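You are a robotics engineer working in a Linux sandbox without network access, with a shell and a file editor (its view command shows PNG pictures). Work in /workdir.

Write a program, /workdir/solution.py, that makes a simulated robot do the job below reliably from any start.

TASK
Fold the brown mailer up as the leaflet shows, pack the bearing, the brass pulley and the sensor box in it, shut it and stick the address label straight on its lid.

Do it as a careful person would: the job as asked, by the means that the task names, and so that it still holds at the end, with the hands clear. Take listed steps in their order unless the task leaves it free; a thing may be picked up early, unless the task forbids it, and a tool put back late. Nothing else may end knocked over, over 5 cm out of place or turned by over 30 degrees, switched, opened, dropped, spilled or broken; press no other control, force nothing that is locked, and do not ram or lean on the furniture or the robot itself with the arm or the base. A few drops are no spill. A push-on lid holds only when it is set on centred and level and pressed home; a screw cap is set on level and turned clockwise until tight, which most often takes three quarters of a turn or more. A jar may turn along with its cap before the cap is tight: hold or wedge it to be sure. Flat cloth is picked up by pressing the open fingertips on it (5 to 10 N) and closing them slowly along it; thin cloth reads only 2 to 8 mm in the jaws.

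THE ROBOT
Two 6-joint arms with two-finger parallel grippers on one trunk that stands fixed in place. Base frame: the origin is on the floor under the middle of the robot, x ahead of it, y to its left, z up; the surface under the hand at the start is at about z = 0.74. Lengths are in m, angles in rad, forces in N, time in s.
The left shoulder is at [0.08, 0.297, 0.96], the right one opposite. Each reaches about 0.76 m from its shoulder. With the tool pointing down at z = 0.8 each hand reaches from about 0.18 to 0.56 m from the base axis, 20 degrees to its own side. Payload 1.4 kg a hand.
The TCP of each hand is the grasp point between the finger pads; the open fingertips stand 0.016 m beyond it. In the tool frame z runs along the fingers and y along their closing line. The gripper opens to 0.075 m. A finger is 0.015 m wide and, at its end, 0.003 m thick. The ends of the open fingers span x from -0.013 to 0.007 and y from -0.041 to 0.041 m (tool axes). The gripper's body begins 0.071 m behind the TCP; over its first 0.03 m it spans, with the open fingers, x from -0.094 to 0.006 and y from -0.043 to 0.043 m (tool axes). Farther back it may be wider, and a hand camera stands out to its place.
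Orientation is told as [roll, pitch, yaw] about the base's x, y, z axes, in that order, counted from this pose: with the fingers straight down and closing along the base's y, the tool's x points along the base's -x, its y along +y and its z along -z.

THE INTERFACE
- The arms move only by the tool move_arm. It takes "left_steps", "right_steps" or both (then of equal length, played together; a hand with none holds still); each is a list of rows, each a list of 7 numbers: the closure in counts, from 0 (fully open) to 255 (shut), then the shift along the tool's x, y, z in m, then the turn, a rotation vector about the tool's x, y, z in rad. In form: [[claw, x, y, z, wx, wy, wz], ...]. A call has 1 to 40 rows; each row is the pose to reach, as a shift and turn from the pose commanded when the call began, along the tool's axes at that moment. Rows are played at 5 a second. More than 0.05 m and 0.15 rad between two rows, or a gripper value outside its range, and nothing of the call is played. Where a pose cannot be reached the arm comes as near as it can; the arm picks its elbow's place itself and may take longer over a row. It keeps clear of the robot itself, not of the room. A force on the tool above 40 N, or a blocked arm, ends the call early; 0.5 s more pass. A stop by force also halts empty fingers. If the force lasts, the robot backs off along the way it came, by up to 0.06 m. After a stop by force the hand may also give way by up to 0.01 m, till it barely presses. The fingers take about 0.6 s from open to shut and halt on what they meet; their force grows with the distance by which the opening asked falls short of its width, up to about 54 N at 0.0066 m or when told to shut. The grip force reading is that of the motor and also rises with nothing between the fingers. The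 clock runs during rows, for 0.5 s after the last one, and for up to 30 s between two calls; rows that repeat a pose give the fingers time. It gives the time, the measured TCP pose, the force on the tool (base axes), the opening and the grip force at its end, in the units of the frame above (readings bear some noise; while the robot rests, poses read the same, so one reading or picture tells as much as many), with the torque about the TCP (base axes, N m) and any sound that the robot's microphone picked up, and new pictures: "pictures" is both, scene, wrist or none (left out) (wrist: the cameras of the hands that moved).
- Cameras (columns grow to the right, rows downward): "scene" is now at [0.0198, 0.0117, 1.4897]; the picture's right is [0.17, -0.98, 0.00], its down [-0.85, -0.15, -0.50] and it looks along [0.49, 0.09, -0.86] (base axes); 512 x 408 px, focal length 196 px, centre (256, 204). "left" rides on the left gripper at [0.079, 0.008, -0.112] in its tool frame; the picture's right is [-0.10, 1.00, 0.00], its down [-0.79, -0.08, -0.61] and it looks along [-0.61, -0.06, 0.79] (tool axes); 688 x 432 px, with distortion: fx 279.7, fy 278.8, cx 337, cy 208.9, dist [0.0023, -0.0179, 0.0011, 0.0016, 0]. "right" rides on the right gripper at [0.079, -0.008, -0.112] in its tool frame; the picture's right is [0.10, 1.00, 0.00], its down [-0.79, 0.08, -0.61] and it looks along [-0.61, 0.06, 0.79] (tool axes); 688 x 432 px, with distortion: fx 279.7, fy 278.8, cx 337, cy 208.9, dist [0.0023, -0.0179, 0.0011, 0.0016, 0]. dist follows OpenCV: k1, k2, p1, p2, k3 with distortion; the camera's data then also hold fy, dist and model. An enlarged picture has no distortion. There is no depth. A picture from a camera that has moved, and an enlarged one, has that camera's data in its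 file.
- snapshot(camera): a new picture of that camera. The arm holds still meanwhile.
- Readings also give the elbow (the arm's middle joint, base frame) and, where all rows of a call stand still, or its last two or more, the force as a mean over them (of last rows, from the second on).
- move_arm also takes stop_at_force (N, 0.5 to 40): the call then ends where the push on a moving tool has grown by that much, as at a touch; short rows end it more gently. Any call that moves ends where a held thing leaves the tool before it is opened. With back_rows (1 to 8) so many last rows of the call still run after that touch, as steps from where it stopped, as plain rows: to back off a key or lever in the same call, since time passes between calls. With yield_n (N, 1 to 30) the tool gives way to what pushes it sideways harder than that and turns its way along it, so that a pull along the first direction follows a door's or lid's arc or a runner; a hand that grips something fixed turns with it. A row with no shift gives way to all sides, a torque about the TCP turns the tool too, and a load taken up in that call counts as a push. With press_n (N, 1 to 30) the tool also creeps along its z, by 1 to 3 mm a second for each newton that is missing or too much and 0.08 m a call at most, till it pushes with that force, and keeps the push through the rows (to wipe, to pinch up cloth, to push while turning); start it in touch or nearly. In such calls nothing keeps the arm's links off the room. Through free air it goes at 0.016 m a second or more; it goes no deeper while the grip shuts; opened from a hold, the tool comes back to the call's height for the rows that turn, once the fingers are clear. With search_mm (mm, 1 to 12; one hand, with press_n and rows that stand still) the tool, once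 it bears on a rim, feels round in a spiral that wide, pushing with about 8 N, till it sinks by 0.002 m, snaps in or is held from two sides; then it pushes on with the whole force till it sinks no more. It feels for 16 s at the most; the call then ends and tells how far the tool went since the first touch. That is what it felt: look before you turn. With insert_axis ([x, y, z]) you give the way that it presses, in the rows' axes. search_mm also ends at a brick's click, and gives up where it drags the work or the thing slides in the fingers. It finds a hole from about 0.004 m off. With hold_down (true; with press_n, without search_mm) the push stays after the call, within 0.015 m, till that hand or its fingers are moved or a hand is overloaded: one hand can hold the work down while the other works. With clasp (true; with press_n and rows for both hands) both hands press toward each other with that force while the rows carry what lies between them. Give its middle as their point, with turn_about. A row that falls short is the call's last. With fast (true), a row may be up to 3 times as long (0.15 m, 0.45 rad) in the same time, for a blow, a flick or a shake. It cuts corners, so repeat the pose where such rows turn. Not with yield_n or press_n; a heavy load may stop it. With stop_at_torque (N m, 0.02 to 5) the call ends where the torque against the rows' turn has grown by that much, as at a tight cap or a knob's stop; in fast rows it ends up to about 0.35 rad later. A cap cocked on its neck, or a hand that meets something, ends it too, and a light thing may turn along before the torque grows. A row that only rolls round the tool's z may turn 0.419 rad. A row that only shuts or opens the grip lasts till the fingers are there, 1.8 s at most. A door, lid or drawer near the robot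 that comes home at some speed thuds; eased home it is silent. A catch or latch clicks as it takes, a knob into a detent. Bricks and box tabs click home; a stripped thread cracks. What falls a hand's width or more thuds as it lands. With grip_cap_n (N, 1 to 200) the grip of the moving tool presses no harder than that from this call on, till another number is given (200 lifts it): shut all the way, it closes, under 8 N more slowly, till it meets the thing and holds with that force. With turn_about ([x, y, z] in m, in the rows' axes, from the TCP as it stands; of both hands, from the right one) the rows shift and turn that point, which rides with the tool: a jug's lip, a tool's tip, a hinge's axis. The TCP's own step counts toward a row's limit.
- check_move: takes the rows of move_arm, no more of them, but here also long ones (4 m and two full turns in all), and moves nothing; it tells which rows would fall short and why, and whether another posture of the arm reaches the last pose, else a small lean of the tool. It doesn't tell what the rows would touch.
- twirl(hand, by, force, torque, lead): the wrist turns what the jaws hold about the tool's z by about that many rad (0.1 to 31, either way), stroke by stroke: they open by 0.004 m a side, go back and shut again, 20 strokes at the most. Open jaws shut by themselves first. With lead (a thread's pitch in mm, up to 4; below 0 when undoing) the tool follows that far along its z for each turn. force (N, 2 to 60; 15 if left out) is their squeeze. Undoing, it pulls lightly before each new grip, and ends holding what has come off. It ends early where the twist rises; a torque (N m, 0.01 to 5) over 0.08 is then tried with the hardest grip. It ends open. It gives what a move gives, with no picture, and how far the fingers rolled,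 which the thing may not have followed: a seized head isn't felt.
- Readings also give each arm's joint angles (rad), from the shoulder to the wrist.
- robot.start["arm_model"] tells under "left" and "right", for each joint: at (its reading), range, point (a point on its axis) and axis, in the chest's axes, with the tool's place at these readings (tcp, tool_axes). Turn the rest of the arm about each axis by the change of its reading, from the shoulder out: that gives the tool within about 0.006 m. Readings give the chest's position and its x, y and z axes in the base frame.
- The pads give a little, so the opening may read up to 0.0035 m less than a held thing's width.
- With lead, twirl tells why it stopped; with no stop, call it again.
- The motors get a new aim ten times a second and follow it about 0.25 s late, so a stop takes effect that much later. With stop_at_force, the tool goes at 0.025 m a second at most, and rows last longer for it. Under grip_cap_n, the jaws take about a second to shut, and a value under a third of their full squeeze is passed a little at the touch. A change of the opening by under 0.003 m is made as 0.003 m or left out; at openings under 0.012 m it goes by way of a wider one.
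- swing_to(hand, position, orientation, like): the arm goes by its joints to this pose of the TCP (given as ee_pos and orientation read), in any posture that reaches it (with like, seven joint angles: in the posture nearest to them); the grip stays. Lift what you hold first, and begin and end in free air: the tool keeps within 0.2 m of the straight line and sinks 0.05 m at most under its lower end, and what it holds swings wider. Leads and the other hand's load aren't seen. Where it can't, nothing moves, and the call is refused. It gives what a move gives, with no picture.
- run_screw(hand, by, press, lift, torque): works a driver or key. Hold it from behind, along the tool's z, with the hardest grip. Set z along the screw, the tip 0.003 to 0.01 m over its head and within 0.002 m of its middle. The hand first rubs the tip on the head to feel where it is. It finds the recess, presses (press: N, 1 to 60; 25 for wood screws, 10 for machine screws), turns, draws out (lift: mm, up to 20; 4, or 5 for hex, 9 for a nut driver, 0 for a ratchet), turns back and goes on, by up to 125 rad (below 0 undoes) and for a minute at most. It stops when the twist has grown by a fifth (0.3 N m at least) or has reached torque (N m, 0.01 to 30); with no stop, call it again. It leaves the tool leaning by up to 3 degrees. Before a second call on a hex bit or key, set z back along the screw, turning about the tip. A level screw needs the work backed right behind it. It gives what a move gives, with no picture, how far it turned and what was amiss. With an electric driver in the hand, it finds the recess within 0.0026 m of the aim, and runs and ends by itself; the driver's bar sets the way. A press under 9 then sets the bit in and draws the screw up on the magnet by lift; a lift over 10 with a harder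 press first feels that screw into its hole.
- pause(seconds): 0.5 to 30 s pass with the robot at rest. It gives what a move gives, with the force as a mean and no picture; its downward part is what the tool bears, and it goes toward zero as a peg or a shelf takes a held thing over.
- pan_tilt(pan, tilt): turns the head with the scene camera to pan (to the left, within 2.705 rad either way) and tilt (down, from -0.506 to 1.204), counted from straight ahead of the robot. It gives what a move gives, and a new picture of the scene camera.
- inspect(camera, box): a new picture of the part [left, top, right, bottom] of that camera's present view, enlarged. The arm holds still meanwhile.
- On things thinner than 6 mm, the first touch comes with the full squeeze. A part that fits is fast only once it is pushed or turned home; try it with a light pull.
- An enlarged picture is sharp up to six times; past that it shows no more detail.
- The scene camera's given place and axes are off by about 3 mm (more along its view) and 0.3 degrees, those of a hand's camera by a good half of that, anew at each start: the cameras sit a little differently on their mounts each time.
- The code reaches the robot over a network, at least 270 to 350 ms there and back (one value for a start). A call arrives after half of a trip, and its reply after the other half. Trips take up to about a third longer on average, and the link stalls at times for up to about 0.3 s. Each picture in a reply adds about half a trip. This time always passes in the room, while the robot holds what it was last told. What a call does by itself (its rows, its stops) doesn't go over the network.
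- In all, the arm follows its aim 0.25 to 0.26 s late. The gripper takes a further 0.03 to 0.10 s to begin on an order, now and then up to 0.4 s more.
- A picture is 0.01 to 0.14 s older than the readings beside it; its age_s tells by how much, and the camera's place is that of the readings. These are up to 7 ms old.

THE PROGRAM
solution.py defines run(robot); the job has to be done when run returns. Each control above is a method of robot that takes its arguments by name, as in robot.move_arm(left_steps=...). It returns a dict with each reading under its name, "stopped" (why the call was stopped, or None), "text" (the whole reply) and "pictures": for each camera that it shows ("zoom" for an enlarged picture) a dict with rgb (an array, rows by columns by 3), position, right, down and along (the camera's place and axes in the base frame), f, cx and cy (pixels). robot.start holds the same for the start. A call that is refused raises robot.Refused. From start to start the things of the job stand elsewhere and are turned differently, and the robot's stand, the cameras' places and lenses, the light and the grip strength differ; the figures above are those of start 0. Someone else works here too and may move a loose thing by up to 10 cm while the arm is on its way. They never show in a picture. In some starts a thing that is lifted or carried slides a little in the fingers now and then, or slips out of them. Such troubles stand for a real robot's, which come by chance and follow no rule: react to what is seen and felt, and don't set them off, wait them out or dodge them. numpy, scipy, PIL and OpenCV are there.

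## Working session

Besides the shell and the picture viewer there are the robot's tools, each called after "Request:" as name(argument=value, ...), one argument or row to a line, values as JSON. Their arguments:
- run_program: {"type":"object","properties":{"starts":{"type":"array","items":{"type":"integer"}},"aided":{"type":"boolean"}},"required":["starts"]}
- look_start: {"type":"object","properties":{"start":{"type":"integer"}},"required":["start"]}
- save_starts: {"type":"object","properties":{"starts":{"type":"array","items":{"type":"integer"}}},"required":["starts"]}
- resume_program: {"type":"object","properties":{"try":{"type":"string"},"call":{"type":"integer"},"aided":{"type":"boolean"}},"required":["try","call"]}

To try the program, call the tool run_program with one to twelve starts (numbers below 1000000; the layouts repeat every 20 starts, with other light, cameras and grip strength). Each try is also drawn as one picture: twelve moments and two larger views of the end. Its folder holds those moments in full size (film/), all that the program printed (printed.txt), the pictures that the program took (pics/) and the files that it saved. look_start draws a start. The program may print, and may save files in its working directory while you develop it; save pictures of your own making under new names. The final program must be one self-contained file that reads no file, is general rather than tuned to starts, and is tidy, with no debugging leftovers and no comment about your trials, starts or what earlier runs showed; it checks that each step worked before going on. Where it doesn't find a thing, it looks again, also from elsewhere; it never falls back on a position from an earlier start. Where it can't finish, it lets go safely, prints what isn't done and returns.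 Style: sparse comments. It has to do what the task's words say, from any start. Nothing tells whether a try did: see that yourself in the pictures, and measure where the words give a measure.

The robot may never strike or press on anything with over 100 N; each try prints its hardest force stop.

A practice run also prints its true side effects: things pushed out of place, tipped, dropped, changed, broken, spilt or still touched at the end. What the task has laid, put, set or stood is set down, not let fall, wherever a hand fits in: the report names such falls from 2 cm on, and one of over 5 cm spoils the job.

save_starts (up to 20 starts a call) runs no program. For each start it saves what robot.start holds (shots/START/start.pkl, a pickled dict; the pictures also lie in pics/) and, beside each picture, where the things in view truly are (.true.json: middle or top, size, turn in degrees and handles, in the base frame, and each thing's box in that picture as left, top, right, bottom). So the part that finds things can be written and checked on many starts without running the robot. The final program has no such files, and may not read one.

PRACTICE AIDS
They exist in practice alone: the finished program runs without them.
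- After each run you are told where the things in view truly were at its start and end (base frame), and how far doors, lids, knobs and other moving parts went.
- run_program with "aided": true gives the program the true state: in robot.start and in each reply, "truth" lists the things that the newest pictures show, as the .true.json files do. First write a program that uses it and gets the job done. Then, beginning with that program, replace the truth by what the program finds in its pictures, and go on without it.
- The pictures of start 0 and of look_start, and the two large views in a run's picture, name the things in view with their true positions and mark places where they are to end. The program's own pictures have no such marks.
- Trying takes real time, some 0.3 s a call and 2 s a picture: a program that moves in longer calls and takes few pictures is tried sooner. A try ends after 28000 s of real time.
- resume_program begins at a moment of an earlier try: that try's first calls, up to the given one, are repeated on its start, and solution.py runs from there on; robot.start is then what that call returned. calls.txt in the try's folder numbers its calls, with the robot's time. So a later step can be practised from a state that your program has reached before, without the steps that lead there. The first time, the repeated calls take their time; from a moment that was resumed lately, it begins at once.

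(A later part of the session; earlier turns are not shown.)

Request:
run_program(
  starts=[60,61,62,63,64,65,66,67,69,71,73,76],
  aided=true,
)

```text
start 60: the program ran to its end; ended at 114 s after 36 calls; force stops 0; side effects: none; picture: runs/088_start60/film.png
truly, at the start (base frame, m): brown mailer middle [0.318, 0.12, 0.741], turned -90.0 degrees; bearing middle [0.358, 0.442, 0.749], turned 113.0 degrees; brown mailer inside top [0.322, 0.12, 0.743], turned -90.0 degrees; brass pulley middle [0.544, 0.384, 0.753], turned -2.0 degrees; sensor box middle [0.594, 0.257, 0.753], turned -125.0 degrees; address label middle [0.51, -0.261, 0.815], turned -101.0 degrees; brown mailer right wall top middle [0.318, -0.025, 0.741], turned to -0.0 degrees (shut 90.0, open 0.0); brown mailer right outer wall middle [0.318, 0.005, 0.741], turned to -0.0 degrees (shut 90.0, open 0.0); brown mailer right front ear middle [0.242, 0.013, 0.741], turned to -0.0 degrees (shut 90.0, open 0.0); brown mailer right inner wall middle [0.319, -0.054, 0.741], turned to -0.0 degrees (shut 90.0, open 0.0); brown mailer right back ear middle [0.395, 0.013, 0.741], turned to 0.0 degrees (shut 90.0, open 0.0); brown mailer left inner wall middle [0.317, 0.294, 0.741], turned to -0.0 degrees (shut 90.0, open 0.0); brown mailer left wall top middle [0.317, 0.265, 0.741], turned to -0.0 degrees (shut 90.0, open 0.0); brown mailer left front ear middle [0.24, 0.227, 0.741], turned to -0.0 degrees (shut 90.0, open 0.0); brown mailer left outer wall middle [0.317, 0.235, 0.741], turned to -0.0 degrees (shut 90.0, open 0.0); brown mailer front wall middle [0.24, 0.12, 0.741], turned to 0.0 degrees (shut 90.0, open 0.0)
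truly, at the end (base frame, m): brown mailer middle [0.318, 0.12, 0.741], turned -90.0 degrees; bearing middle [0.358, 0.442, 0.749], turned 113.0 degrees; brown mailer inside top [0.322, 0.12, 0.743], turned -90.0 degrees; brass pulley middle [0.544, 0.384, 0.753], turned -2.0 degrees; sensor box middle [0.594, 0.257, 0.753], turned -125.0 degrees; address label middle [0.51, -0.261, 0.815], turned -101.0 degrees; brown mailer left outer wall middle [0.317, 0.235, 0.741], turned to -0.0 degrees (shut 90.0, open 0.0); brown mailer left back ear middle [0.394, 0.228, 0.741], turned to 0.0 degrees (shut 90.0, open 0.0); label feeder middle [0.553, -0.269, 0.777], turned -101.0 degrees
truly, parts that move: brown mailer right wall top turns from 90 (shut) to 0 (open) degrees: -0 at the start, -0 to -0 on the way, -0 at the end; brown mailer right outer wall turns from 90 (shut) to 0 (open) degrees: -0 at the start, -0 to -0 on the way, -0 at the end; brown mailer right front ear turns from 90 (shut) to 0 (open) degrees: -0 at the start, -0 to -0 on the way, -0 at the end; brown mailer right inner wall turns from 90 (shut) to 0 (open) degrees: -0 at the start, -0 to -0 on the way, -0 at the end; brown mailer right back ear turns from 90 (shut) to 0 (open) degrees: 0 at the start, 0 to 0 on the way, 0 at the end; brown mailer left inner wall turns from 90 (shut) to 0 (open) degrees: -0 at the start, -0 to -0 on the way, -0 at the end; brown mailer left wall top turns from 90 (shut) to 0 (open) degrees: -0 at the start, -0 to -0 on the way, -0 at the end; brown mailer left front ear turns from 90 (shut) to 0 (open) degrees: -0 at the start, -0 to -0 on the way, -0 at the end

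start 61: the program ran to its end; ended at 828 s after 323 calls; force stops 0; side effects: none; picture: runs/088_start61/film.png
truly, at the start (base frame, m): brown mailer middle [0.371, -0.027, 0.741], turned -99.0 degrees; bearing middle [0.399, 0.262, 0.749], turned -117.0 degrees; brown mailer inside top [0.375, -0.028, 0.743], turned -99.0 degrees; brass pulley middle [0.486, 0.278, 0.753], turned -111.0 degrees; sensor box middle [0.547, 0.115, 0.753], turned 149.0 degrees; address label middle [0.46, -0.329, 0.815], turned -91.0 degrees; brown mailer left inner wall middle [0.399, 0.144, 0.741], turned to -0.0 degrees (shut 90.0, open 0.0); brown mailer left wall top middle [0.394, 0.116, 0.741], turned to -0.0 degrees (shut 90.0, open 0.0); brown mailer left front ear middle [0.313, 0.091, 0.741], turned to -0.0 degrees (shut 90.0, open 0.0); brown mailer left outer wall middle [0.389, 0.086, 0.741], turned to -0.0 degrees (shut 90.0, open 0.0); brown mailer left back ear middle [0.464, 0.066, 0.741], turned to 0.0 degrees (shut 90.0, open 0.0); brown mailer right front ear middle [0.278, -0.121, 0.741], turned to -0.0 degrees (shut 90.0, open 0.0); brown mailer front wall middle [0.294, -0.015, 0.741], turned to 0.0 degrees (shut 90.0, open 0.0); brown mailer right outer wall middle [0.353, -0.141, 0.741], turned to -0.0 degrees (shut 90.0, open 0.0); brown mailer right wall top middle [0.348, -0.17, 0.741], turned to -0.0 degrees (shut 90.0, open 0.0); brown mailer right inner wall middle [0.343, -0.199, 0.741], turned to -0.0 degrees (shut 90.0, open 0.0)
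truly, at the end (base frame, m): brown mailer middle [0.441, 0.017, 0.741], turned -92.0 degrees; sensor box middle [0.445, 0.041, 0.756], turned 178.0 degrees; address label middle [0.434, -0.002, 0.794], turned -94.0 degrees; label feeder middle [0.504, -0.33, 0.777], turned -91.0 degrees
truly, parts that move: brown mailer left inner wall turns from 90 (shut) to 0 (open) degrees: -0 at the start, -0 to 103.2 on the way, 98.3 at the end; brown mailer left wall top turns from 90 (shut) to 0 (open) degrees: -0 at the start, -0 to 108.2 on the way, 80.8 at the end; brown mailer left front ear turns from 90 (shut) to 0 (open) degrees: -0 at the start, -1.4 to 167.4 on the way, 89.4 at the end; brown mailer left outer wall turns from 90 (shut) to 0 (open) degrees: -0 at the start, -0.2 to 90.5 on the way, 89.5 at the end; brown mailer left back ear turns from 90 (shut) to 0 (open) degrees: 0 at the start, -24.3 to 172 on the way, 89.5 at the end; brown mailer right front ear turns from 90 (shut) to 0 (open) degrees: -0 at the start, -5 to 172 on the way, 89.4 at the end; brown mailer front wall turns from 90 (shut) to 0 (open) degrees: 0 at the start, 0 to 136.8 on the way, 89.2 at the end; brown mailer right outer wall turns from 90 (shut) to 0 (open) degrees: -0 at the start, -0 to 90.5 on the way, 89.6 at the end

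start 62: the program ran to its end; ended at 868 s after 342 calls; force stops 0; side effects: none; picture: runs/088_start62/film.png
truly, at the start (base frame, m): brown mailer middle [0.414, 0.084, 0.741], turned 118.0 degrees; bearing middle [0.618, 0.146, 0.749], turned 36.0 degrees; brown mailer inside top [0.41, 0.082, 0.743], turned 118.0 degrees; brass pulley middle [0.481, 0.24, 0.753], turned -58.0 degrees; sensor box middle [0.449, 0.342, 0.753], turned 84.0 degrees; address label middle [0.565, -0.356, 0.815], turned -106.0 degrees; brown mailer left lid wing middle [0.323, -0.074, 0.741], turned to 0.0 degrees (shut 90.0, open 0.0); brown mailer left back ear middle [0.398, -0.046, 0.741], turned to 0.0 degrees (shut 90.0, open 0.0); brown mailer lid middle [0.278, 0.011, 0.741], turned to -0.0 degrees (shut 90.0, open 0.0); brown mailer tuck flap middle [0.214, -0.024, 0.741], turned to -0.0 degrees (shut 90.0, open 0.0); brown mailer back wall middle [0.345, 0.047, 0.741], turned to -0.0 degrees (shut 90.0, open 0.0); brown mailer left outer wall middle [0.469, -0.017, 0.741], turned to -0.0 degrees (shut 90.0, open 0.0); brown mailer right inner wall middle [0.331, 0.237, 0.741], turned to 0.0 degrees (shut 90.0, open 0.0); brown mailer left wall top middle [0.483, -0.043, 0.741], turned to -0.0 degrees (shut 90.0, open 0.0); brown mailer right wall top middle [0.345, 0.212, 0.741], turned to -0.0 degrees (shut 90.0, open 0.0); brown mailer left inner wall middle [0.497, -0.068, 0.741], turned to -0.0 degrees (shut 90.0, open 0.0)
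truly, at the end (base frame, m): brown mailer middle [0.444, 0.001, 0.741], turned -90.0 degrees; brown mailer inside top [0.448, 0.001, 0.743], turned -90.0 degrees; brass pulley middle [0.424, -0.042, 0.756], turned -60.0 degrees; sensor box middle [0.447, 0.026, 0.756], turned -3.0 degrees; address label middle [0.45, -0.018, 0.828], turned -87.0 degrees; label feeder middle [0.608, -0.368, 0.777], turned -106.0 degrees
truly, parts that move: brown mailer left lid wing turns from 90 (shut) to 0 (open) degrees: 0 at the start, -0.8 to 172 on the way, 103 at the end; brown mailer left back ear turns from 90 (shut) to 0 (open) degrees: 0 at the start, -24.4 to 172 on the way, 89.5 at the end; brown mailer lid turns from 90 (shut) to 0 (open) degrees: -0 at the start, -5 to 87.4 on the way, 74.6 at the end; brown mailer tuck flap turns from 90 (shut) to 0 (open) degrees: -0 at the start, -0.3 to 102.5 on the way, 41.3 at the end; brown mailer back wall turns from 90 (shut) to 0 (open) degrees: -0 at the start, -0 to 148.1 on the way, 91.4 at the end; brown mailer left outer wall turns from 90 (shut) to 0 (open) degrees: -0 at the start, -0.2 to 90.5 on the way, 89.6 at the end; brown mailer right inner wall turns from 90 (shut) to 0 (open) degrees: 0 at the start, 0 to 110.3 on the way, 101.8 at the end; brown mailer left wall top turns from 90 (shut) to 0 (open) degrees: -0 at the start, -0 to 108.2 on the way, 77.4 at the end

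start 63: the program ran to its end; ended at 783 s after 308 calls; force stops 0; side effects: spares label is still touched; picture: runs/088_start63/film.png
truly, at the start (base frame, m): brown mailer middle [0.346, 0.071, 0.741], turned -114.0 degrees; bearing middle [0.548, 0.307, 0.749], turned -101.0 degrees; brown mailer inside top [0.35, 0.07, 0.743], turned -114.0 degrees; brass pulley middle [0.403, 0.308, 0.753], turned -56.0 degrees; sensor box middle [0.528, 0.426, 0.753], turned 89.0 degrees; address label middle [0.527, -0.27, 0.815], turned -124.0 degrees; brown mailer right wall top middle [0.287, -0.061, 0.741], turned to -0.0 degrees (shut 90.0, open 0.0); brown mailer right outer wall middle [0.299, -0.034, 0.741], turned to -0.0 degrees (shut 90.0, open 0.0); brown mailer right inner wall middle [0.275, -0.087, 0.741], turned to -0.0 degrees (shut 90.0, open 0.0); brown mailer right front ear middle [0.232, 0.005, 0.741], turned to -0.0 degrees (shut 90.0, open 0.0); brown mailer right back ear middle [0.372, -0.058, 0.741], turned to 0.0 degrees (shut 90.0, open 0.0); brown mailer front wall middle [0.275, 0.103, 0.741], turned to 0.0 degrees (shut 90.0, open 0.0); brown mailer back wall middle [0.418, 0.039, 0.741], turned to -0.0 degrees (shut 90.0, open 0.0); brown mailer right lid wing middle [0.449, -0.08, 0.741], turned to 0.0 degrees (shut 90.0, open 0.0); brown mailer left front ear middle [0.32, 0.2, 0.741], turned to -0.0 degrees (shut 90.0, open 0.0); brown mailer lid middle [0.487, 0.008, 0.741], turned to -0.0 degrees (shut 90.0, open 0.0)
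truly, at the end (base frame, m): brown mailer middle [0.446, 0.011, 0.741], turned -92.0 degrees; sensor box middle [0.45, 0.038, 0.756], turned -2.0 degrees; address label middle [0.246, -0.465, 0.956], turned 180.0 degrees; label feeder middle [0.563, -0.295, 0.777], turned -124.0 degrees
truly, parts that move: brown mailer right wall top turns from 90 (shut) to 0 (open) degrees: -0 at the start, -0 to 105.5 on the way, 78.1 at the end; brown mailer right outer wall turns from 90 (shut) to 0 (open) degrees: -0 at the start, -0 to 90.6 on the way, 89.6 at the end; brown mailer right inner wall turns from 90 (shut) to 0 (open) degrees: -0 at the start, -0 to 109 on the way, 101 at the end; brown mailer right front ear turns from 90 (shut) to 0 (open) degrees: -0 at the start, -2.9 to 172 on the way, 89.4 at the end; brown mailer right back ear turns from 90 (shut) to 0 (open) degrees: 0 at the start, -23.4 to 159.2 on the way, 89.5 at the end; brown mailer front wall turns from 90 (shut) to 0 (open) degrees: 0 at the start, 0 to 136.9 on the way, 89.3 at the end; brown mailer back wall turns from 90 (shut) to 0 (open) degrees: -0 at the start, -0 to 147.7 on the way, 91.2 at the end; brown mailer right lid wing turns from 90 (shut) to 0 (open) degrees: 0 at the start, -27.2 to 156.5 on the way, 88.8 at the end

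start 64: the program ran to its end; ended at 27 s after 10 calls; force stops 0; side effects: none; picture: runs/088_start64/film.png
truly, at the start (base frame, m): brown mailer middle [0.414, 0.144, 0.741], turned -146.0 degrees; bearing middle [0.24, 0.222, 0.749], turned 39.0 degrees; brown mailer inside top [0.416, 0.141, 0.743], turned -146.0 degrees; brass pulley middle [0.338, 0.364, 0.753], turned -146.0 degrees; sensor box middle [0.463, 0.382, 0.753], turned -165.0 degrees; address label middle [0.395, -0.251, 0.815], turned -87.0 degrees; brown mailer right inner wall middle [0.27, 0.046, 0.741], turned to -0.0 degrees (shut 90.0, open 0.0); brown mailer right wall top middle [0.294, 0.063, 0.741], turned to -0.0 degrees (shut 90.0, open 0.0); brown mailer right back ear middle [0.368, 0.02, 0.741], turned to 0.0 degrees (shut 90.0, open 0.0); brown mailer right outer wall middle [0.319, 0.079, 0.741], turned to -0.0 degrees (shut 90.0, open 0.0); brown mailer right lid wing middle [0.422, -0.038, 0.741], turned to 0.0 degrees (shut 90.0, open 0.0); brown mailer right front ear middle [0.282, 0.147, 0.741], turned to -0.0 degrees (shut 90.0, open 0.0); brown mailer front wall middle [0.37, 0.208, 0.741], turned to 0.0 degrees (shut 90.0, open 0.0); brown mailer left front ear middle [0.46, 0.268, 0.741], turned to -0.0 degrees (shut 90.0, open 0.0); brown mailer back wall middle [0.458, 0.08, 0.741], turned to -0.0 degrees (shut 90.0, open 0.0); brown mailer lid middle [0.501, 0.016, 0.741], turned to -0.0 degrees (shut 90.0, open 0.0)
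truly, at the end (base frame, m): brown mailer middle [0.414, 0.144, 0.741], turned -146.0 degrees; bearing middle [0.24, 0.222, 0.749], turned 39.0 degrees; brown mailer inside top [0.416, 0.141, 0.743], turned -146.0 degrees; brass pulley middle [0.338, 0.364, 0.753], turned -146.0 degrees; sensor box middle [0.463, 0.382, 0.753], turned -165.0 degrees; address label middle [0.395, -0.251, 0.815], turned -87.0 degrees; label feeder middle [0.439, -0.249, 0.777], turned -87.0 degrees; brown mailer left front ear middle [0.46, 0.268, 0.741], turned to -0.0 degrees (shut 90.0, open 0.0); brown mailer front wall middle [0.37, 0.208, 0.741], turned to 0.0 degrees (shut 90.0, open 0.0); brown mailer right front ear middle [0.282, 0.147, 0.741], turned to -0.0 degrees (shut 90.0, open 0.0)
truly, parts that move: brown mailer right inner wall turns from 90 (shut) to 0 (open) degrees: -0 at the start, -0 to -0 on the way, -0 at the end; brown mailer right wall top turns from 90 (shut) to 0 (open) degrees: -0 at the start, -0 to -0 on the way, -0 at the end; brown mailer right back ear turns from 90 (shut) to 0 (open) degrees: 0 at the start, 0 to 0 on the way, 0 at the end; brown mailer right outer wall turns from 90 (shut) to 0 (open) degrees: -0 at the start, -0 to -0 on the way, -0 at the end; brown mailer right lid wing turns from 90 (shut) to 0 (open) degrees: 0 at the start, 0 to 0 on the way, 0 at the end; brown mailer right front ear turns from 90 (shut) to 0 (open) degrees: -0 at the start, -0 to -0 on the way, -0 at the end; brown mailer front wall turns from 90 (shut) to 0 (open) degrees: 0 at the start, 0 to 0 on the way, 0 at the end; brown mailer left front ear turns from 90 (shut) to 0 (open) degrees: -0 at the start, -0 to -0 on the way, -0 at the end

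start 65: the program ran to its end; ended at 468 s after 171 calls; force stops 0; side effects: spares box is still touched; spares box front is still touched; spares box right side is still touched; spares box right inner is still touched; picture: runs/088_start65/film.png
truly, at the start (base frame, m): brown mailer middle [0.458, -0.097, 0.741], turned -55.0 degrees; bearing middle [0.674, 0.143, 0.749], turned -14.0 degrees; brown mailer inside top [0.461, -0.095, 0.743], turned -55.0 degrees; brass pulley middle [0.557, 0.192, 0.753], turned 25.0 degrees; sensor box middle [0.469, 0.202, 0.753], turned -81.0 degrees; address label middle [0.599, -0.495, 0.815], turned -60.0 degrees; brown mailer front wall middle [0.394, -0.141, 0.741], turned to 0.0 degrees (shut 90.0, open 0.0); brown mailer right front ear middle [0.456, -0.229, 0.741], turned to -0.0 degrees (shut 90.0, open 0.0); brown mailer left front ear middle [0.334, -0.052, 0.741], turned to -0.0 degrees (shut 90.0, open 0.0); brown mailer right outer wall middle [0.523, -0.191, 0.741], turned to -0.0 degrees (shut 90.0, open 0.0); brown mailer left outer wall middle [0.392, -0.002, 0.741], turned to -0.0 degrees (shut 90.0, open 0.0); brown mailer right wall top middle [0.54, -0.216, 0.741], turned to -0.0 degrees (shut 90.0, open 0.0); brown mailer left wall top middle [0.375, 0.022, 0.741], turned to -0.0 degrees (shut 90.0, open 0.0); brown mailer right inner wall middle [0.557, -0.24, 0.741], turned to -0.0 degrees (shut 90.0, open 0.0); brown mailer back wall middle [0.522, -0.052, 0.741], turned to -0.0 degrees (shut 90.0, open 0.0); brown mailer left inner wall middle [0.359, 0.046, 0.741], turned to -0.0 degrees (shut 90.0, open 0.0)
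truly, at the end (base frame, m): brown mailer middle [0.41, 0.028, 0.742], turned -91.0 degrees; brown mailer inside top [0.414, 0.028, 0.744], turned -91.0 degrees; sensor box middle [0.508, 0.32, 0.753], turned 0.0 degrees; address label middle [0.599, -0.495, 0.815], turned -60.0 degrees; brown mailer right front ear middle [0.377, -0.056, 0.769], turned to 89.9 degrees (shut 90.0, open 0.0); brown mailer right outer wall middle [0.408, -0.06, 0.769], turned to 90.4 degrees (shut 90.0, open 0.0); brown mailer right inner wall middle [0.408, -0.054, 0.773], turned to 118.8 degrees (shut 90.0, open 0.0); brown mailer left front ear middle [0.357, 0.136, 0.766], turned to -1.0 degrees (shut 90.0, open 0.0); brown mailer right wall top middle [0.408, -0.057, 0.797], turned to 60.8 degrees (shut 90.0, open 0.0); brown mailer right back ear middle [0.442, -0.057, 0.771], turned to 90.0 degrees (shut 90.0, open 0.0); brown mailer front wall middle [0.356, 0.029, 0.768], turned to 85.9 degrees (shut 90.0, open 0.0); brown mailer left outer wall middle [0.411, 0.143, 0.742], turned to 0.9 degrees (shut 90.0, open 0.0); brown mailer left wall top middle [0.412, 0.173, 0.742], turned to 1.0 degrees (shut 90.0, open 0.0); brown mailer back wall middle [0.465, 0.027, 0.768], turned to 80.7 degrees (shut 90.0, open 0.0); brown mailer left back ear middle [0.471, 0.134, 0.765], turned to -12.3 degrees (shut 90.0, open 0.0); brown mailer left inner wall middle [0.412, 0.202, 0.743], turned to 0.2 degrees (shut 90.0, open 0.0)
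truly, parts that move: brown mailer front wall turns from 90 (shut) to 0 (open) degrees: 0 at the start, 0 to 137.4 on the way, 85.9 at the end; brown mailer right front ear turns from 90 (shut) to 0 (open) degrees: -0 at the start, -4.1 to 170.8 on the way, 89.9 at the end; brown mailer left front ear turns from 90 (shut) to 0 (open) degrees: -0 at the start, -2.3 to 0.5 on the way, -1 at the end; brown mailer right outer wall turns from 90 (shut) to 0 (open) degrees: -0 at the start, -0 to 90.6 on the way, 90.4 at the end; brown mailer left outer wall turns from 90 (shut) to 0 (open) degrees: -0 at the start, -0.1 to 3.3 on the way, 0.9 at the end; brown mailer right wall top turns from 90 (shut) to 0 (open) degrees: -0 at the start, -0 to 63.2 on the way, 60.8 at the end; brown mailer left wall top turns from 90 (shut) to 0 (open) degrees: -0 at the start, -0 to 1.2 on the way, 1 at the end; brown mailer right inner wall turns from 90 (shut) to 0 (open) degrees: -0 at the start, -0 to 128.5 on the way, 118.8 at the end

start 66: the program ran to its end; ended at 858 s after 333 calls; force stops 0; side effects: none; picture: runs/088_start66/film.png
truly, at the start (base frame, m): brown mailer middle [0.325, -0.153, 0.741], turned -30.0 degrees; bearing middle [0.208, 0.188, 0.749], turned -131.0 degrees; brown mailer inside top [0.327, -0.15, 0.743], turned -30.0 degrees; brass pulley middle [0.488, 0.132, 0.753], turned 132.0 degrees; sensor box middle [0.344, 0.209, 0.753], turned -94.0 degrees; address label middle [0.289, -0.435, 0.815], turned -121.0 degrees; brown mailer left lid wing middle [0.32, 0.029, 0.741], turned to 0.0 degrees (shut 90.0, open 0.0); brown mailer left back ear middle [0.271, -0.033, 0.741], turned to 0.0 degrees (shut 90.0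, open 0.0); brown mailer left wall top middle [0.2, -0.08, 0.741], turned to -0.0 degrees (shut 90.0, open 0.0); brown mailer left inner wall middle [0.175, -0.066, 0.741], turned to -0.0 degrees (shut 90.0, open 0.0); brown mailer left outer wall middle [0.226, -0.095, 0.741], turned to -0.0 degrees (shut 90.0, open 0.0); brown mailer lid middle [0.403, -0.02, 0.741], turned to -0.0 degrees (shut 90.0, open 0.0); brown mailer back wall middle [0.365, -0.086, 0.741], turned to -0.0 degrees (shut 90.0, open 0.0); brown mailer tuck flap middle [0.44, 0.043, 0.741], turned to -0.0 degrees (shut 90.0, open 0.0); brown mailer front wall middle [0.286, -0.221, 0.741], turned to 0.0 degrees (shut 90.0, open 0.0); brown mailer right front ear middle [0.379, -0.274, 0.741], turned to -0.0 degrees (shut 90.0, open 0.0)
truly, at the end (base frame, m): brown mailer middle [0.424, 0.004, 0.741], turned -98.0 degrees; brass pulley middle [0.392, -0.029, 0.756], turned 125.0 degrees; sensor box middle [0.425, 0.03, 0.756], turned 171.0 degrees; address label middle [0.427, -0.013, 0.825], turned -92.0 degrees; label feeder middle [0.327, -0.457, 0.777], turned -121.0 degrees
truly, parts that move: brown mailer left lid wing turns from 90 (shut) to 0 (open) degrees: 0 at the start, -1.6 to 172 on the way, 103 at the end; brown mailer left back ear turns from 90 (shut) to 0 (open) degrees: 0 at the start, -21 to 172 on the way, 89.5 at the end; brown mailer left wall top turns from 90 (shut) to 0 (open) degrees: -0 at the start, -0 to 104.6 on the way, 79 at the end; brown mailer left inner wall turns from 90 (shut) to 0 (open) degrees: -0 at the start, -0.1 to 101 on the way, 100.1 at the end; brown mailer left outer wall turns from 90 (shut) to 0 (open) degrees: -0 at the start, -0.1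 to 90.5 on the way, 89.6 at the end; brown mailer lid turns from 90 (shut) to 0 (open) degrees: -0 at the start, -4.5 to 88.7 on the way, 57 at the end; brown mailer back wall turns from 90 (shut) to 0 (open) degrees: -0 at the start, -0 to 146.6 on the way, 91.2 at the end; brown mailer tuck flap turns from 90 (shut) to 0 (open) degrees: -0 at the start, -38.1 to 98 on the way, 0.4 at the end

start 67: the program ran to its end; ended at 27 s after 10 calls; force stops 0; side effects: none; picture: runs/088_start67/film.png
truly, at the start (base frame, m): brown mailer middle [0.345, -0.092, 0.741], turned 57.0 degrees; bearing middle [0.296, 0.19, 0.749], turned 116.0 degrees; brown mailer inside top [0.342, -0.09, 0.743], turned 57.0 degrees; brass pulley middle [0.367, 0.323, 0.753], turned -43.0 degrees; sensor box middle [0.546, 0.285, 0.753], turned 143.0 degrees; address label middle [0.501, -0.348, 0.815], turned -125.0 degrees; brown mailer back wall middle [0.279, -0.05, 0.741], turned to -0.0 degrees (shut 90.0, open 0.0); brown mailer front wall middle [0.41, -0.134, 0.741], turned to 0.0 degrees (shut 90.0, open 0.0); brown mailer right back ear middle [0.338, 0.04, 0.741], turned to 0.0 degrees (shut 90.0, open 0.0); brown mailer right outer wall middle [0.407, 0.005, 0.741], turned to -0.0 degrees (shut 90.0, open 0.0); brown mailer left back ear middle [0.223, -0.141, 0.741], turned to 0.0 degrees (shut 90.0, open 0.0); brown mailer left outer wall middle [0.283, -0.189, 0.741], turned to -0.0 degrees (shut 90.0, open 0.0); brown mailer lid middle [0.215, -0.009, 0.741], turned to -0.0 degrees (shut 90.0, open 0.0); brown mailer right wall top middle [0.423, 0.03, 0.741], turned to -0.0 degrees (shut 90.0, open 0.0); brown mailer right front ear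 middle [0.467, -0.043, 0.741], turned to -0.0 degrees (shut 90.0, open 0.0); brown mailer left wall top middle [0.267, -0.214, 0.741], turned to -0.0 degrees (shut 90.0, open 0.0)
truly, at the end (base frame, m): brown mailer middle [0.345, -0.092, 0.741], turned 57.0 degrees; bearing middle [0.296, 0.19, 0.749], turned 116.0 degrees; brown mailer inside top [0.342, -0.09, 0.743], turned 57.0 degrees; brass pulley middle [0.367, 0.323, 0.753], turned -43.0 degrees; sensor box middle [0.546, 0.285, 0.753], turned 143.0 degrees; address label middle [0.501, -0.348, 0.815], turned -125.0 degrees; brown mailer left inner wall middle [0.251, -0.238, 0.741], turned to 0.0 degrees (shut 90.0, open 0.0); brown mailer left wall top middle [0.267, -0.214, 0.741], turned to -0.0 degrees (shut 90.0, open 0.0); label feeder middle [0.537, -0.373, 0.777], turned -125.0 degrees; brown mailer left front ear middle [0.352, -0.224, 0.741], turned to -0.0 degrees (shut 90.0, open 0.0); brown mailer left outer wall middle [0.283, -0.189, 0.741], turned to -0.0 degrees (shut 90.0, open 0.0)
truly, parts that move: brown mailer back wall turns from 90 (shut) to 0 (open) degrees: -0 at the start, -0 to -0 on the way, -0 at the end; brown mailer front wall turns from 90 (shut) to 0 (open) degrees: 0 at the start, 0 to 0 on the way, 0 at the end; brown mailer right back ear turns from 90 (shut) to 0 (open) degrees: 0 at the start, 0 to 0 on the way, 0 at the end; brown mailer right outer wall turns from 90 (shut) to 0 (open) degrees: -0 at the start, -0 to -0 on the way, -0 at the end; brown mailer left back ear turns from 90 (shut) to 0 (open) degrees: 0 at the start, 0 to 0 on the way, 0 at the end; brown mailer left outer wall turns from 90 (shut) to 0 (open) degrees: -0 at the start, -0 to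 -0 on the way, -0 at the end; brown mailer lid turns from 90 (shut) to 0 (open) degrees: -0 at the start, -0 to -0 on the way, -0 at the end; brown mailer right wall top turns from 90 (shut) to 0 (open) degrees: -0 at the start, -0 to -0 on the way, -0 at the end

start 69: the program ran to its end; ended at 866 s after 338 calls; force stops 0; side effects: spares label is still touched; picture: runs/088_start69/film.png
truly, at the start (base frame, m): brown mailer middle [0.269, -0.191, 0.741], turned -70.0 degrees; bearing middle [0.401, 0.04, 0.749], turned -127.0 degrees; brown mailer inside top [0.273, -0.19, 0.743], turned -70.0 degrees; brass pulley middle [0.376, 0.17, 0.753], turned -142.0 degrees; sensor box middle [0.233, 0.256, 0.753], turned -110.0 degrees; address label middle [0.443, -0.44, 0.815], turned -113.0 degrees; brown mailer left inner wall middle [0.209, -0.028, 0.741], turned to -0.0 degrees (shut 90.0, open 0.0); brown mailer left back ear middle [0.304, -0.064, 0.741], turned to 0.0 degrees (shut 90.0, open 0.0); brown mailer left wall top middle [0.219, -0.055, 0.741], turned to -0.0 degrees (shut 90.0, open 0.0); brown mailer left outer wall middle [0.23, -0.083, 0.741], turned to -0.0 degrees (shut 90.0, open 0.0); brown mailer left lid wing middle [0.382, -0.047, 0.741], turned to 0.0 degrees (shut 90.0, open 0.0); brown mailer right outer wall middle [0.309, -0.299, 0.741], turned to -0.0 degrees (shut 90.0, open 0.0); brown mailer right back ear middle [0.378, -0.265, 0.741], turned to 0.0 degrees (shut 90.0, open 0.0); brown mailer right wall top middle [0.319, -0.327, 0.741], turned to -0.0 degrees (shut 90.0, open 0.0); brown mailer back wall middle [0.343, -0.164, 0.741], turned to -0.0 degrees (shut 90.0, open 0.0); brown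 mailer right front ear middle [0.234, -0.318, 0.741], turned to -0.0 degrees (shut 90.0, open 0.0)
truly, at the end (base frame, m): brown mailer middle [0.385, 0.008, 0.741], turned -81.0 degrees; brown mailer inside top [0.389, 0.008, 0.743], turned -81.0 degrees; brass pulley middle [0.371, -0.035, 0.756], turned -132.0 degrees; sensor box middle [0.382, 0.033, 0.756], turned -172.0 degrees; address label middle [0.253, -0.465, 0.958], turned 180.0 degrees; label feeder middle [0.484, -0.457, 0.777], turned -113.0 degrees
truly, parts that move: brown mailer left inner wall turns from 90 (shut) to 0 (open) degrees: -0 at the start, -0 to 109.5 on the way, 97.7 at the end; brown mailer left back ear turns from 90 (shut) to 0 (open) degrees: 0 at the start, -18.2 to 172 on the way, 89.5 at the end; brown mailer left wall top turns from 90 (shut) to 0 (open) degrees: -0 at the start, -0 to 114.1 on the way, 81.4 at the end; brown mailer left outer wall turns from 90 (shut) to 0 (open) degrees: -0 at the start, -0.1 to 90.5 on the way, 89.5 at the end; brown mailer left lid wing turns from 90 (shut) to 0 (open) degrees: 0 at the start, 0 to 172 on the way, 103 at the end; brown mailer right outer wall turns from 90 (shut) to 0 (open) degrees: -0 at the start, -0 to 90.6 on the way, 89.5 at the end; brown mailer right back ear turns from 90 (shut) to 0 (open) degrees: 0 at the start, -18.2 to 161.1 on the way, 89.4 at the end; brown mailer right wall top turns from 90 (shut) to 0 (open) degrees: -0 at the start, -0 to 111.6 on the way, 82.1 at the end

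start 71: the program ran to its end; ended at 846 s after 331 calls; force stops 1, the hardest at 40 N; side effects: spares label is still touched; picture: runs/088_start71/film.png
truly, at the start (base frame, m): brown mailer middle [0.337, -0.068, 0.741], turned -50.0 degrees; bearing middle [0.559, 0.181, 0.749], turned -95.0 degrees; brown mailer inside top [0.34, -0.066, 0.743], turned -50.0 degrees; brass pulley middle [0.466, 0.296, 0.753], turned 82.0 degrees; sensor box middle [0.289, 0.284, 0.753], turned -6.0 degrees; address label middle [0.537, -0.418, 0.815], turned -69.0 degrees; brown mailer left back ear middle [0.328, 0.063, 0.741], turned to 0.0 degrees (shut 90.0, open 0.0); brown mailer left lid wing middle [0.396, 0.105, 0.741], turned to 0.0 degrees (shut 90.0, open 0.0); brown mailer left inner wall middle [0.226, 0.066, 0.741], turned to -0.0 degrees (shut 90.0, open 0.0); brown mailer left wall top middle [0.245, 0.043, 0.741], turned to -0.0 degrees (shut 90.0, open 0.0); brown mailer front wall middle [0.278, -0.118, 0.741], turned to 0.0 degrees (shut 90.0, open 0.0); brown mailer left outer wall middle [0.264, 0.02, 0.741], turned to -0.0 degrees (shut 90.0, open 0.0); brown mailer left front ear middle [0.21, -0.034, 0.741], turned to -0.0 degrees (shut 90.0, open 0.0); brown mailer back wall middle [0.398, -0.018, 0.741], turned to -0.0 degrees (shut 90.0, open 0.0); brown mailer lid middle [0.456, 0.03, 0.741], turned to -0.0 degrees (shut 90.0, open 0.0); brown mailer right front ear middle [0.347, -0.2, 0.741], turned to -0.0 degrees (shut 90.0, open 0.0)
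truly, at the end (base frame, m): brown mailer middle [0.439, 0.012, 0.741], turned -92.0 degrees; sensor box middle [0.441, 0.039, 0.756], turned -1.0 degrees; address label middle [0.24, -0.472, 0.958], turned 94.0 degrees; label feeder middle [0.578, -0.402, 0.777], turned -69.0 degrees
truly, parts that move: brown mailer left back ear turns from 90 (shut) to 0 (open) degrees: 0 at the start, -24.7 to 172 on the way, 89.4 at the end; brown mailer left lid wing turns from 90 (shut) to 0 (open) degrees: 0 at the start, -1 to 172 on the way, 103.3 at the end; brown mailer left inner wall turns from 90 (shut) to 0 (open) degrees: -0 at the start, -0 to 103.3 on the way, 98.2 at the end; brown mailer left wall top turns from 90 (shut) to 0 (open) degrees: -0 at the start, -0 to 108.9 on the way, 81 at the end; brown mailer front wall turns from 90 (shut) to 0 (open) degrees: 0 at the start, 0 to 139.1 on the way, 89.2 at the end; brown mailer left outer wall turns from 90 (shut) to 0 (open) degrees: -0 at the start, -0.2 to 90.5 on the way, 89.5 at the end; brown mailer left front ear turns from 90 (shut) to 0 (open) degrees: -0 at the start, -4.6 to 169.5 on the way, 89.4 at the end; brown mailer back wall turns from 90 (shut) to 0 (open) degrees: -0 at the start, -0.1 to 148.1 on the way, 91.3 at the end

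start 73: the program ran to its end; ended at 833 s after 324 calls; force stops 1, the hardest at 40 N; side effects: none; picture: runs/088_start73/film.png
truly, at the start (base frame, m): brown mailer middle [0.419, 0.065, 0.741], turned 71.0 degrees; bearing middle [0.544, 0.304, 0.749], turned -10.0 degrees; brown mailer inside top [0.415, 0.066, 0.743], turned 71.0 degrees; brass pulley middle [0.537, 0.387, 0.753], turned 76.0 degrees; sensor box middle [0.458, 0.334, 0.753], turned 86.0 degrees; address label middle [0.375, -0.265, 0.815], turned -124.0 degrees; brown mailer left back ear middle [0.312, -0.013, 0.741], turned to 0.0 degrees (shut 90.0, open 0.0); brown mailer left lid wing middle [0.242, 0.023, 0.741], turned to 0.0 degrees (shut 90.0, open 0.0); brown mailer left outer wall middle [0.383, -0.044, 0.741], turned to -0.0 degrees (shut 90.0, open 0.0); brown mailer left wall top middle [0.373, -0.073, 0.741], turned to -0.0 degrees (shut 90.0, open 0.0); brown mailer left inner wall middle [0.364, -0.1, 0.741], turned to 0.0 degrees (shut 90.0, open 0.0); brown mailer back wall middle [0.345, 0.089, 0.741], turned to -0.0 degrees (shut 90.0, open 0.0); brown mailer lid middle [0.273, 0.114, 0.741], turned to -0.0 degrees (shut 90.0, open 0.0); brown mailer tuck flap middle [0.204, 0.137, 0.741], turned to -0.0 degrees (shut 90.0, open 0.0); brown mailer left front ear middle [0.458, -0.061, 0.741], turned to -0.0 degrees (shut 90.0, open 0.0); brown mailer right lid wing middle [0.303, 0.205, 0.741], turned to 0.0 degrees (shut 90.0, open 0.0)
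truly, at the end (base frame, m): brown mailer middle [0.442, 0.014, 0.741], turned -89.0 degrees; sensor box middle [0.441, 0.041, 0.756], turned 0.0 degrees; address label middle [0.442, -0.004, 0.794], turned -90.0 degrees; label feeder middle [0.411, -0.29, 0.777], turned -124.0 degrees
truly, parts that move: brown mailer left back ear turns from 90 (shut) to 0 (open) degrees: 0 at the start, -21.2 to 172 on the way, 89.4 at the end; brown mailer left lid wing turns from 90 (shut) to 0 (open) degrees: 0 at the start, -1.1 to 172 on the way, 103.3 at the end; brown mailer left outer wall turns from 90 (shut) to 0 (open) degrees: -0 at the start, -0.1 to 90.5 on the way, 89.5 at the end; brown mailer left wall top turns from 90 (shut) to 0 (open) degrees: -0 at the start, -0 to 110.6 on the way, 82 at the end; brown mailer left inner wall turns from 90 (shut) to 0 (open) degrees: 0 at the start, 0 to 106.8 on the way, 97.2 at the end; brown mailer back wall turns from 90 (shut) to 0 (open) degrees: -0 at the start, -0 to 146.8 on the way, 91.2 at the end; brown mailer lid turns from 90 (shut) to 0 (open) degrees: -0 at the start, -4.6 to 91.5 on the way, 91.4 at the end; brown mailer tuck flap turns from 90 (shut) to 0 (open) degrees: -0 at the start, -0.4 to 139.8 on the way, 88.1 at the end

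start 76: the program ran to its end; ended at 439 s after 158 calls; force stops 1, the hardest at 40 N; side effects: spares box is still touched; picture: runs/088_start76/film.png
truly, at the start (base frame, m): brown mailer middle [0.447, 0.128, 0.741], turned 160.0 degrees; bearing middle [0.312, 0.413, 0.749], turned 55.0 degrees; brown mailer inside top [0.445, 0.124, 0.743], turned 160.0 degrees; brass pulley middle [0.397, 0.369, 0.753], turned -112.0 degrees; sensor box middle [0.495, 0.354, 0.753], turned -60.0 degrees; address label middle [0.407, -0.206, 0.815], turned -123.0 degrees; label feeder middle [0.444, -0.23, 0.777], turned -123.0 degrees; brown mailer right front ear middle [0.373, 0.237, 0.741], turned to -0.0 degrees (shut 90.0, open 0.0); brown mailer right inner wall middle [0.284, 0.188, 0.741], turned to -0.0 degrees (shut 90.0, open 0.0); brown mailer right wall top middle [0.311, 0.178, 0.741], turned to -0.0 degrees (shut 90.0, open 0.0); brown mailer right outer wall middle [0.339, 0.167, 0.741], turned to -0.0 degrees (shut 90.0, open 0.0); brown mailer front wall middle [0.474, 0.201, 0.741], turned to 0.0 degrees (shut 90.0, open 0.0); brown mailer tuck flap middle [0.368, -0.085, 0.741], turned to -0.0 degrees (shut 90.0, open 0.0); brown mailer right back ear middle [0.32, 0.093, 0.741], turned to 0.0 degrees (shut 90.0, open 0.0); brown mailer back wall middle [0.42, 0.054, 0.741], turned to -0.0 degrees (shut 90.0, open 0.0); brown mailer lid middle [0.393, -0.017, 0.741], turned to -0.0 degrees (shut 90.0, open 0.0)
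truly, at the end (base frame, m): brown mailer middle [0.337, 0.097, 0.741], turned -87.0 degrees; bearing middle [0.333, 0.459, 0.749], turned 55.0 degrees; brown mailer inside top [0.341, 0.098, 0.743], turned -87.0 degrees; sensor box middle [0.496, 0.354, 0.753], turned -61.0 degrees; address label middle [0.407, -0.206, 0.815], turned -123.0 degrees; brown mailer front wall middle [0.262, 0.093, 0.752], turned to 24.2 degrees (shut 90.0, open 0.0); brown mailer left outer wall middle [0.331, 0.212, 0.742], turned to 0.9 degrees (shut 90.0, open 0.0); brown mailer left front ear middle [0.257, 0.2, 0.752], turned to -0.0 degrees (shut 90.0, open 0.0); brown mailer left wall top middle [0.33, 0.242, 0.742], turned to 0.4 degrees (shut 90.0, open 0.0); brown mailer back wall middle [0.415, 0.101, 0.742], turned to 0.2 degrees (shut 90.0, open 0.0); brown mailer left back ear middle [0.408, 0.208, 0.742], turned to 1.4 degrees (shut 90.0, open 0.0); brown mailer right front ear middle [0.275, -0.006, 0.767], turned to 48.2 degrees (shut 90.0, open 0.0); brown mailer right inner wall middle [0.347, -0.076, 0.742], turned to 0.0 degrees (shut 90.0, open 0.0); brown mailer right wall top middle [0.345, -0.047, 0.742], turned to 0.0 degrees (shut 90.0, open 0.0); brown mailer left inner wall middle [0.328, 0.271, 0.743], turned to 0.1 degrees (shut 90.0, open 0.0); brown mailer right outer wall middle [0.343, -0.017, 0.742], turned to 0.0 degrees (shut 90.0, open 0.0)
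truly, parts that move: brown mailer right front ear turns from 90 (shut) to 0 (open) degrees: -0 at the start, -0 to 69.1 on the way, 48.2 at the end; brown mailer right inner wall turns from 90 (shut) to 0 (open) degrees: -0 at the start, -0 to -0 on the way, 0 at the end; brown mailer right wall top turns from 90 (shut) to 0 (open) degrees: -0 at the start, -0 to -0 on the way, 0 at the end; brown mailer right outer wall turns from 90 (shut) to 0 (open) degrees: -0 at the start, -0 to 0.5 on the way, 0 at the end; brown mailer front wall turns from 90 (shut) to 0 (open) degrees: 0 at the start, 0 to 52.4 on the way, 24.2 at the end; brown mailer tuck flap turns from 90 (shut) to 0 (open) degrees: -0 at the start, -0 to 0.1 on the way, 0.1 at the end; brown mailer right back ear turns from 90 (shut) to 0 (open) degrees: 0 at the start, 0 to 0.2 on the way, -0 at the end; brown mailer back wall turns from 90 (shut) to 0 (open) degrees: -0 at the start, -0 to 0.7 on the way, 0.2 at the end
```

```bash
cd /workdir; for d in runs/08[89]_start*; do echo "$(basename $d) $(grep '==' $d/log.txt | tail -1) $(grep -c '!!' $d/log.txt) $(tail -1 $d/log.txt | cut -c1-100)"; done
```

```text
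088_start60 == plan: call 10 sim 36 real 102 0 FAILED the sensor box cannot be picked up
088_start61 == rub: call 322 sim 825 real 1782 3 == rub: call 322 sim 825 real 1782
088_start62 == rub: call 341 sim 864 real 1845 3 == rub: call 341 sim 864 real 1845
088_start63 == rub: call 307 sim 779 real 1805 8 == rub: call 307 sim 779 real 1805
088_start64  0 FAILED the pulley cannot be found
088_start65 == ears1: call 145 sim 409 real 819 2 FAILED a side wall does not latch
088_start66 == rub: call 332 sim 854 real 1846 1 == rub: call 332 sim 854 real 1846
088_start67  0 FAILED the pulley cannot be found
088_start69 == rub: call 337 sim 863 real 1951 11 == rub: call 337 sim 863 real 1951
088_start71 == rub: call 330 sim 842 real 1836 10 == rub: call 330 sim 842 real 1836
088_start73 == rub: call 323 sim 829 real 1879 6 == rub: call 323 sim 829 real 1879
088_start76 == cal2: call 87 sim 228 real 427 6 FAILED the front wall does not stay up
```

```bash
cd /workdir && ls && ls runs | tail -15 && wc -l src/* && cat mk && cat lg
```

```text
__pycache__
dev
lg
lq
mk
pics
runs
shots
solution.py
src
src_old1
src_old2
src_old3
src_old4
start0
wz
086_start50
086_start51
087_start6
088_start60
088_start61
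088_start62
088_start63
088_start64
088_start65
088_start66
088_start67
088_start69
088_start71
088_start73
088_start76
   272 src/a_core.py
   359 src/b_see.py
   448 src/c_fold.py
   209 src/d_pack.py
    96 src/e1.py
    86 src/e2.py
   102 src/e3.py
    88 src/e4.py
   174 src/e5.py
    26 src/e6.py
    27 src/e7.py
    24 src/e8.py
    15 src/e9.py
   503 src/e_job.py
   137 src/x_dbg.py
  2566 total
#!/bin/bash
cd /workdir; (cat src/a_core.py src/b_see.py src/c_fold.py src/d_pack.py src/e_job.py src/x_dbg.py; echo; echo "$2"; echo "def run(robot): staged(robot, STAGES, '$1')") > solution.py; python3 -m py_compile solution.py; python3 -m pyflakes solution.py 2>/dev/null | head
#!/usr/bin/env python3
import sys,glob,re
pat=sys.argv[2] if len(sys.argv)>2 else ''
for f in sorted(glob.glob('/workdir/runs/%s*/log.txt'%sys.argv[1])):
    print('##',f.split('/')[-2]); L=[re.sub(' +',' ',l) for l in open(f) if re.search(pat,l)]
    print(''.join(L[-int(sys.argv[3]):] if len(sys.argv)>3 else L),end='')
```

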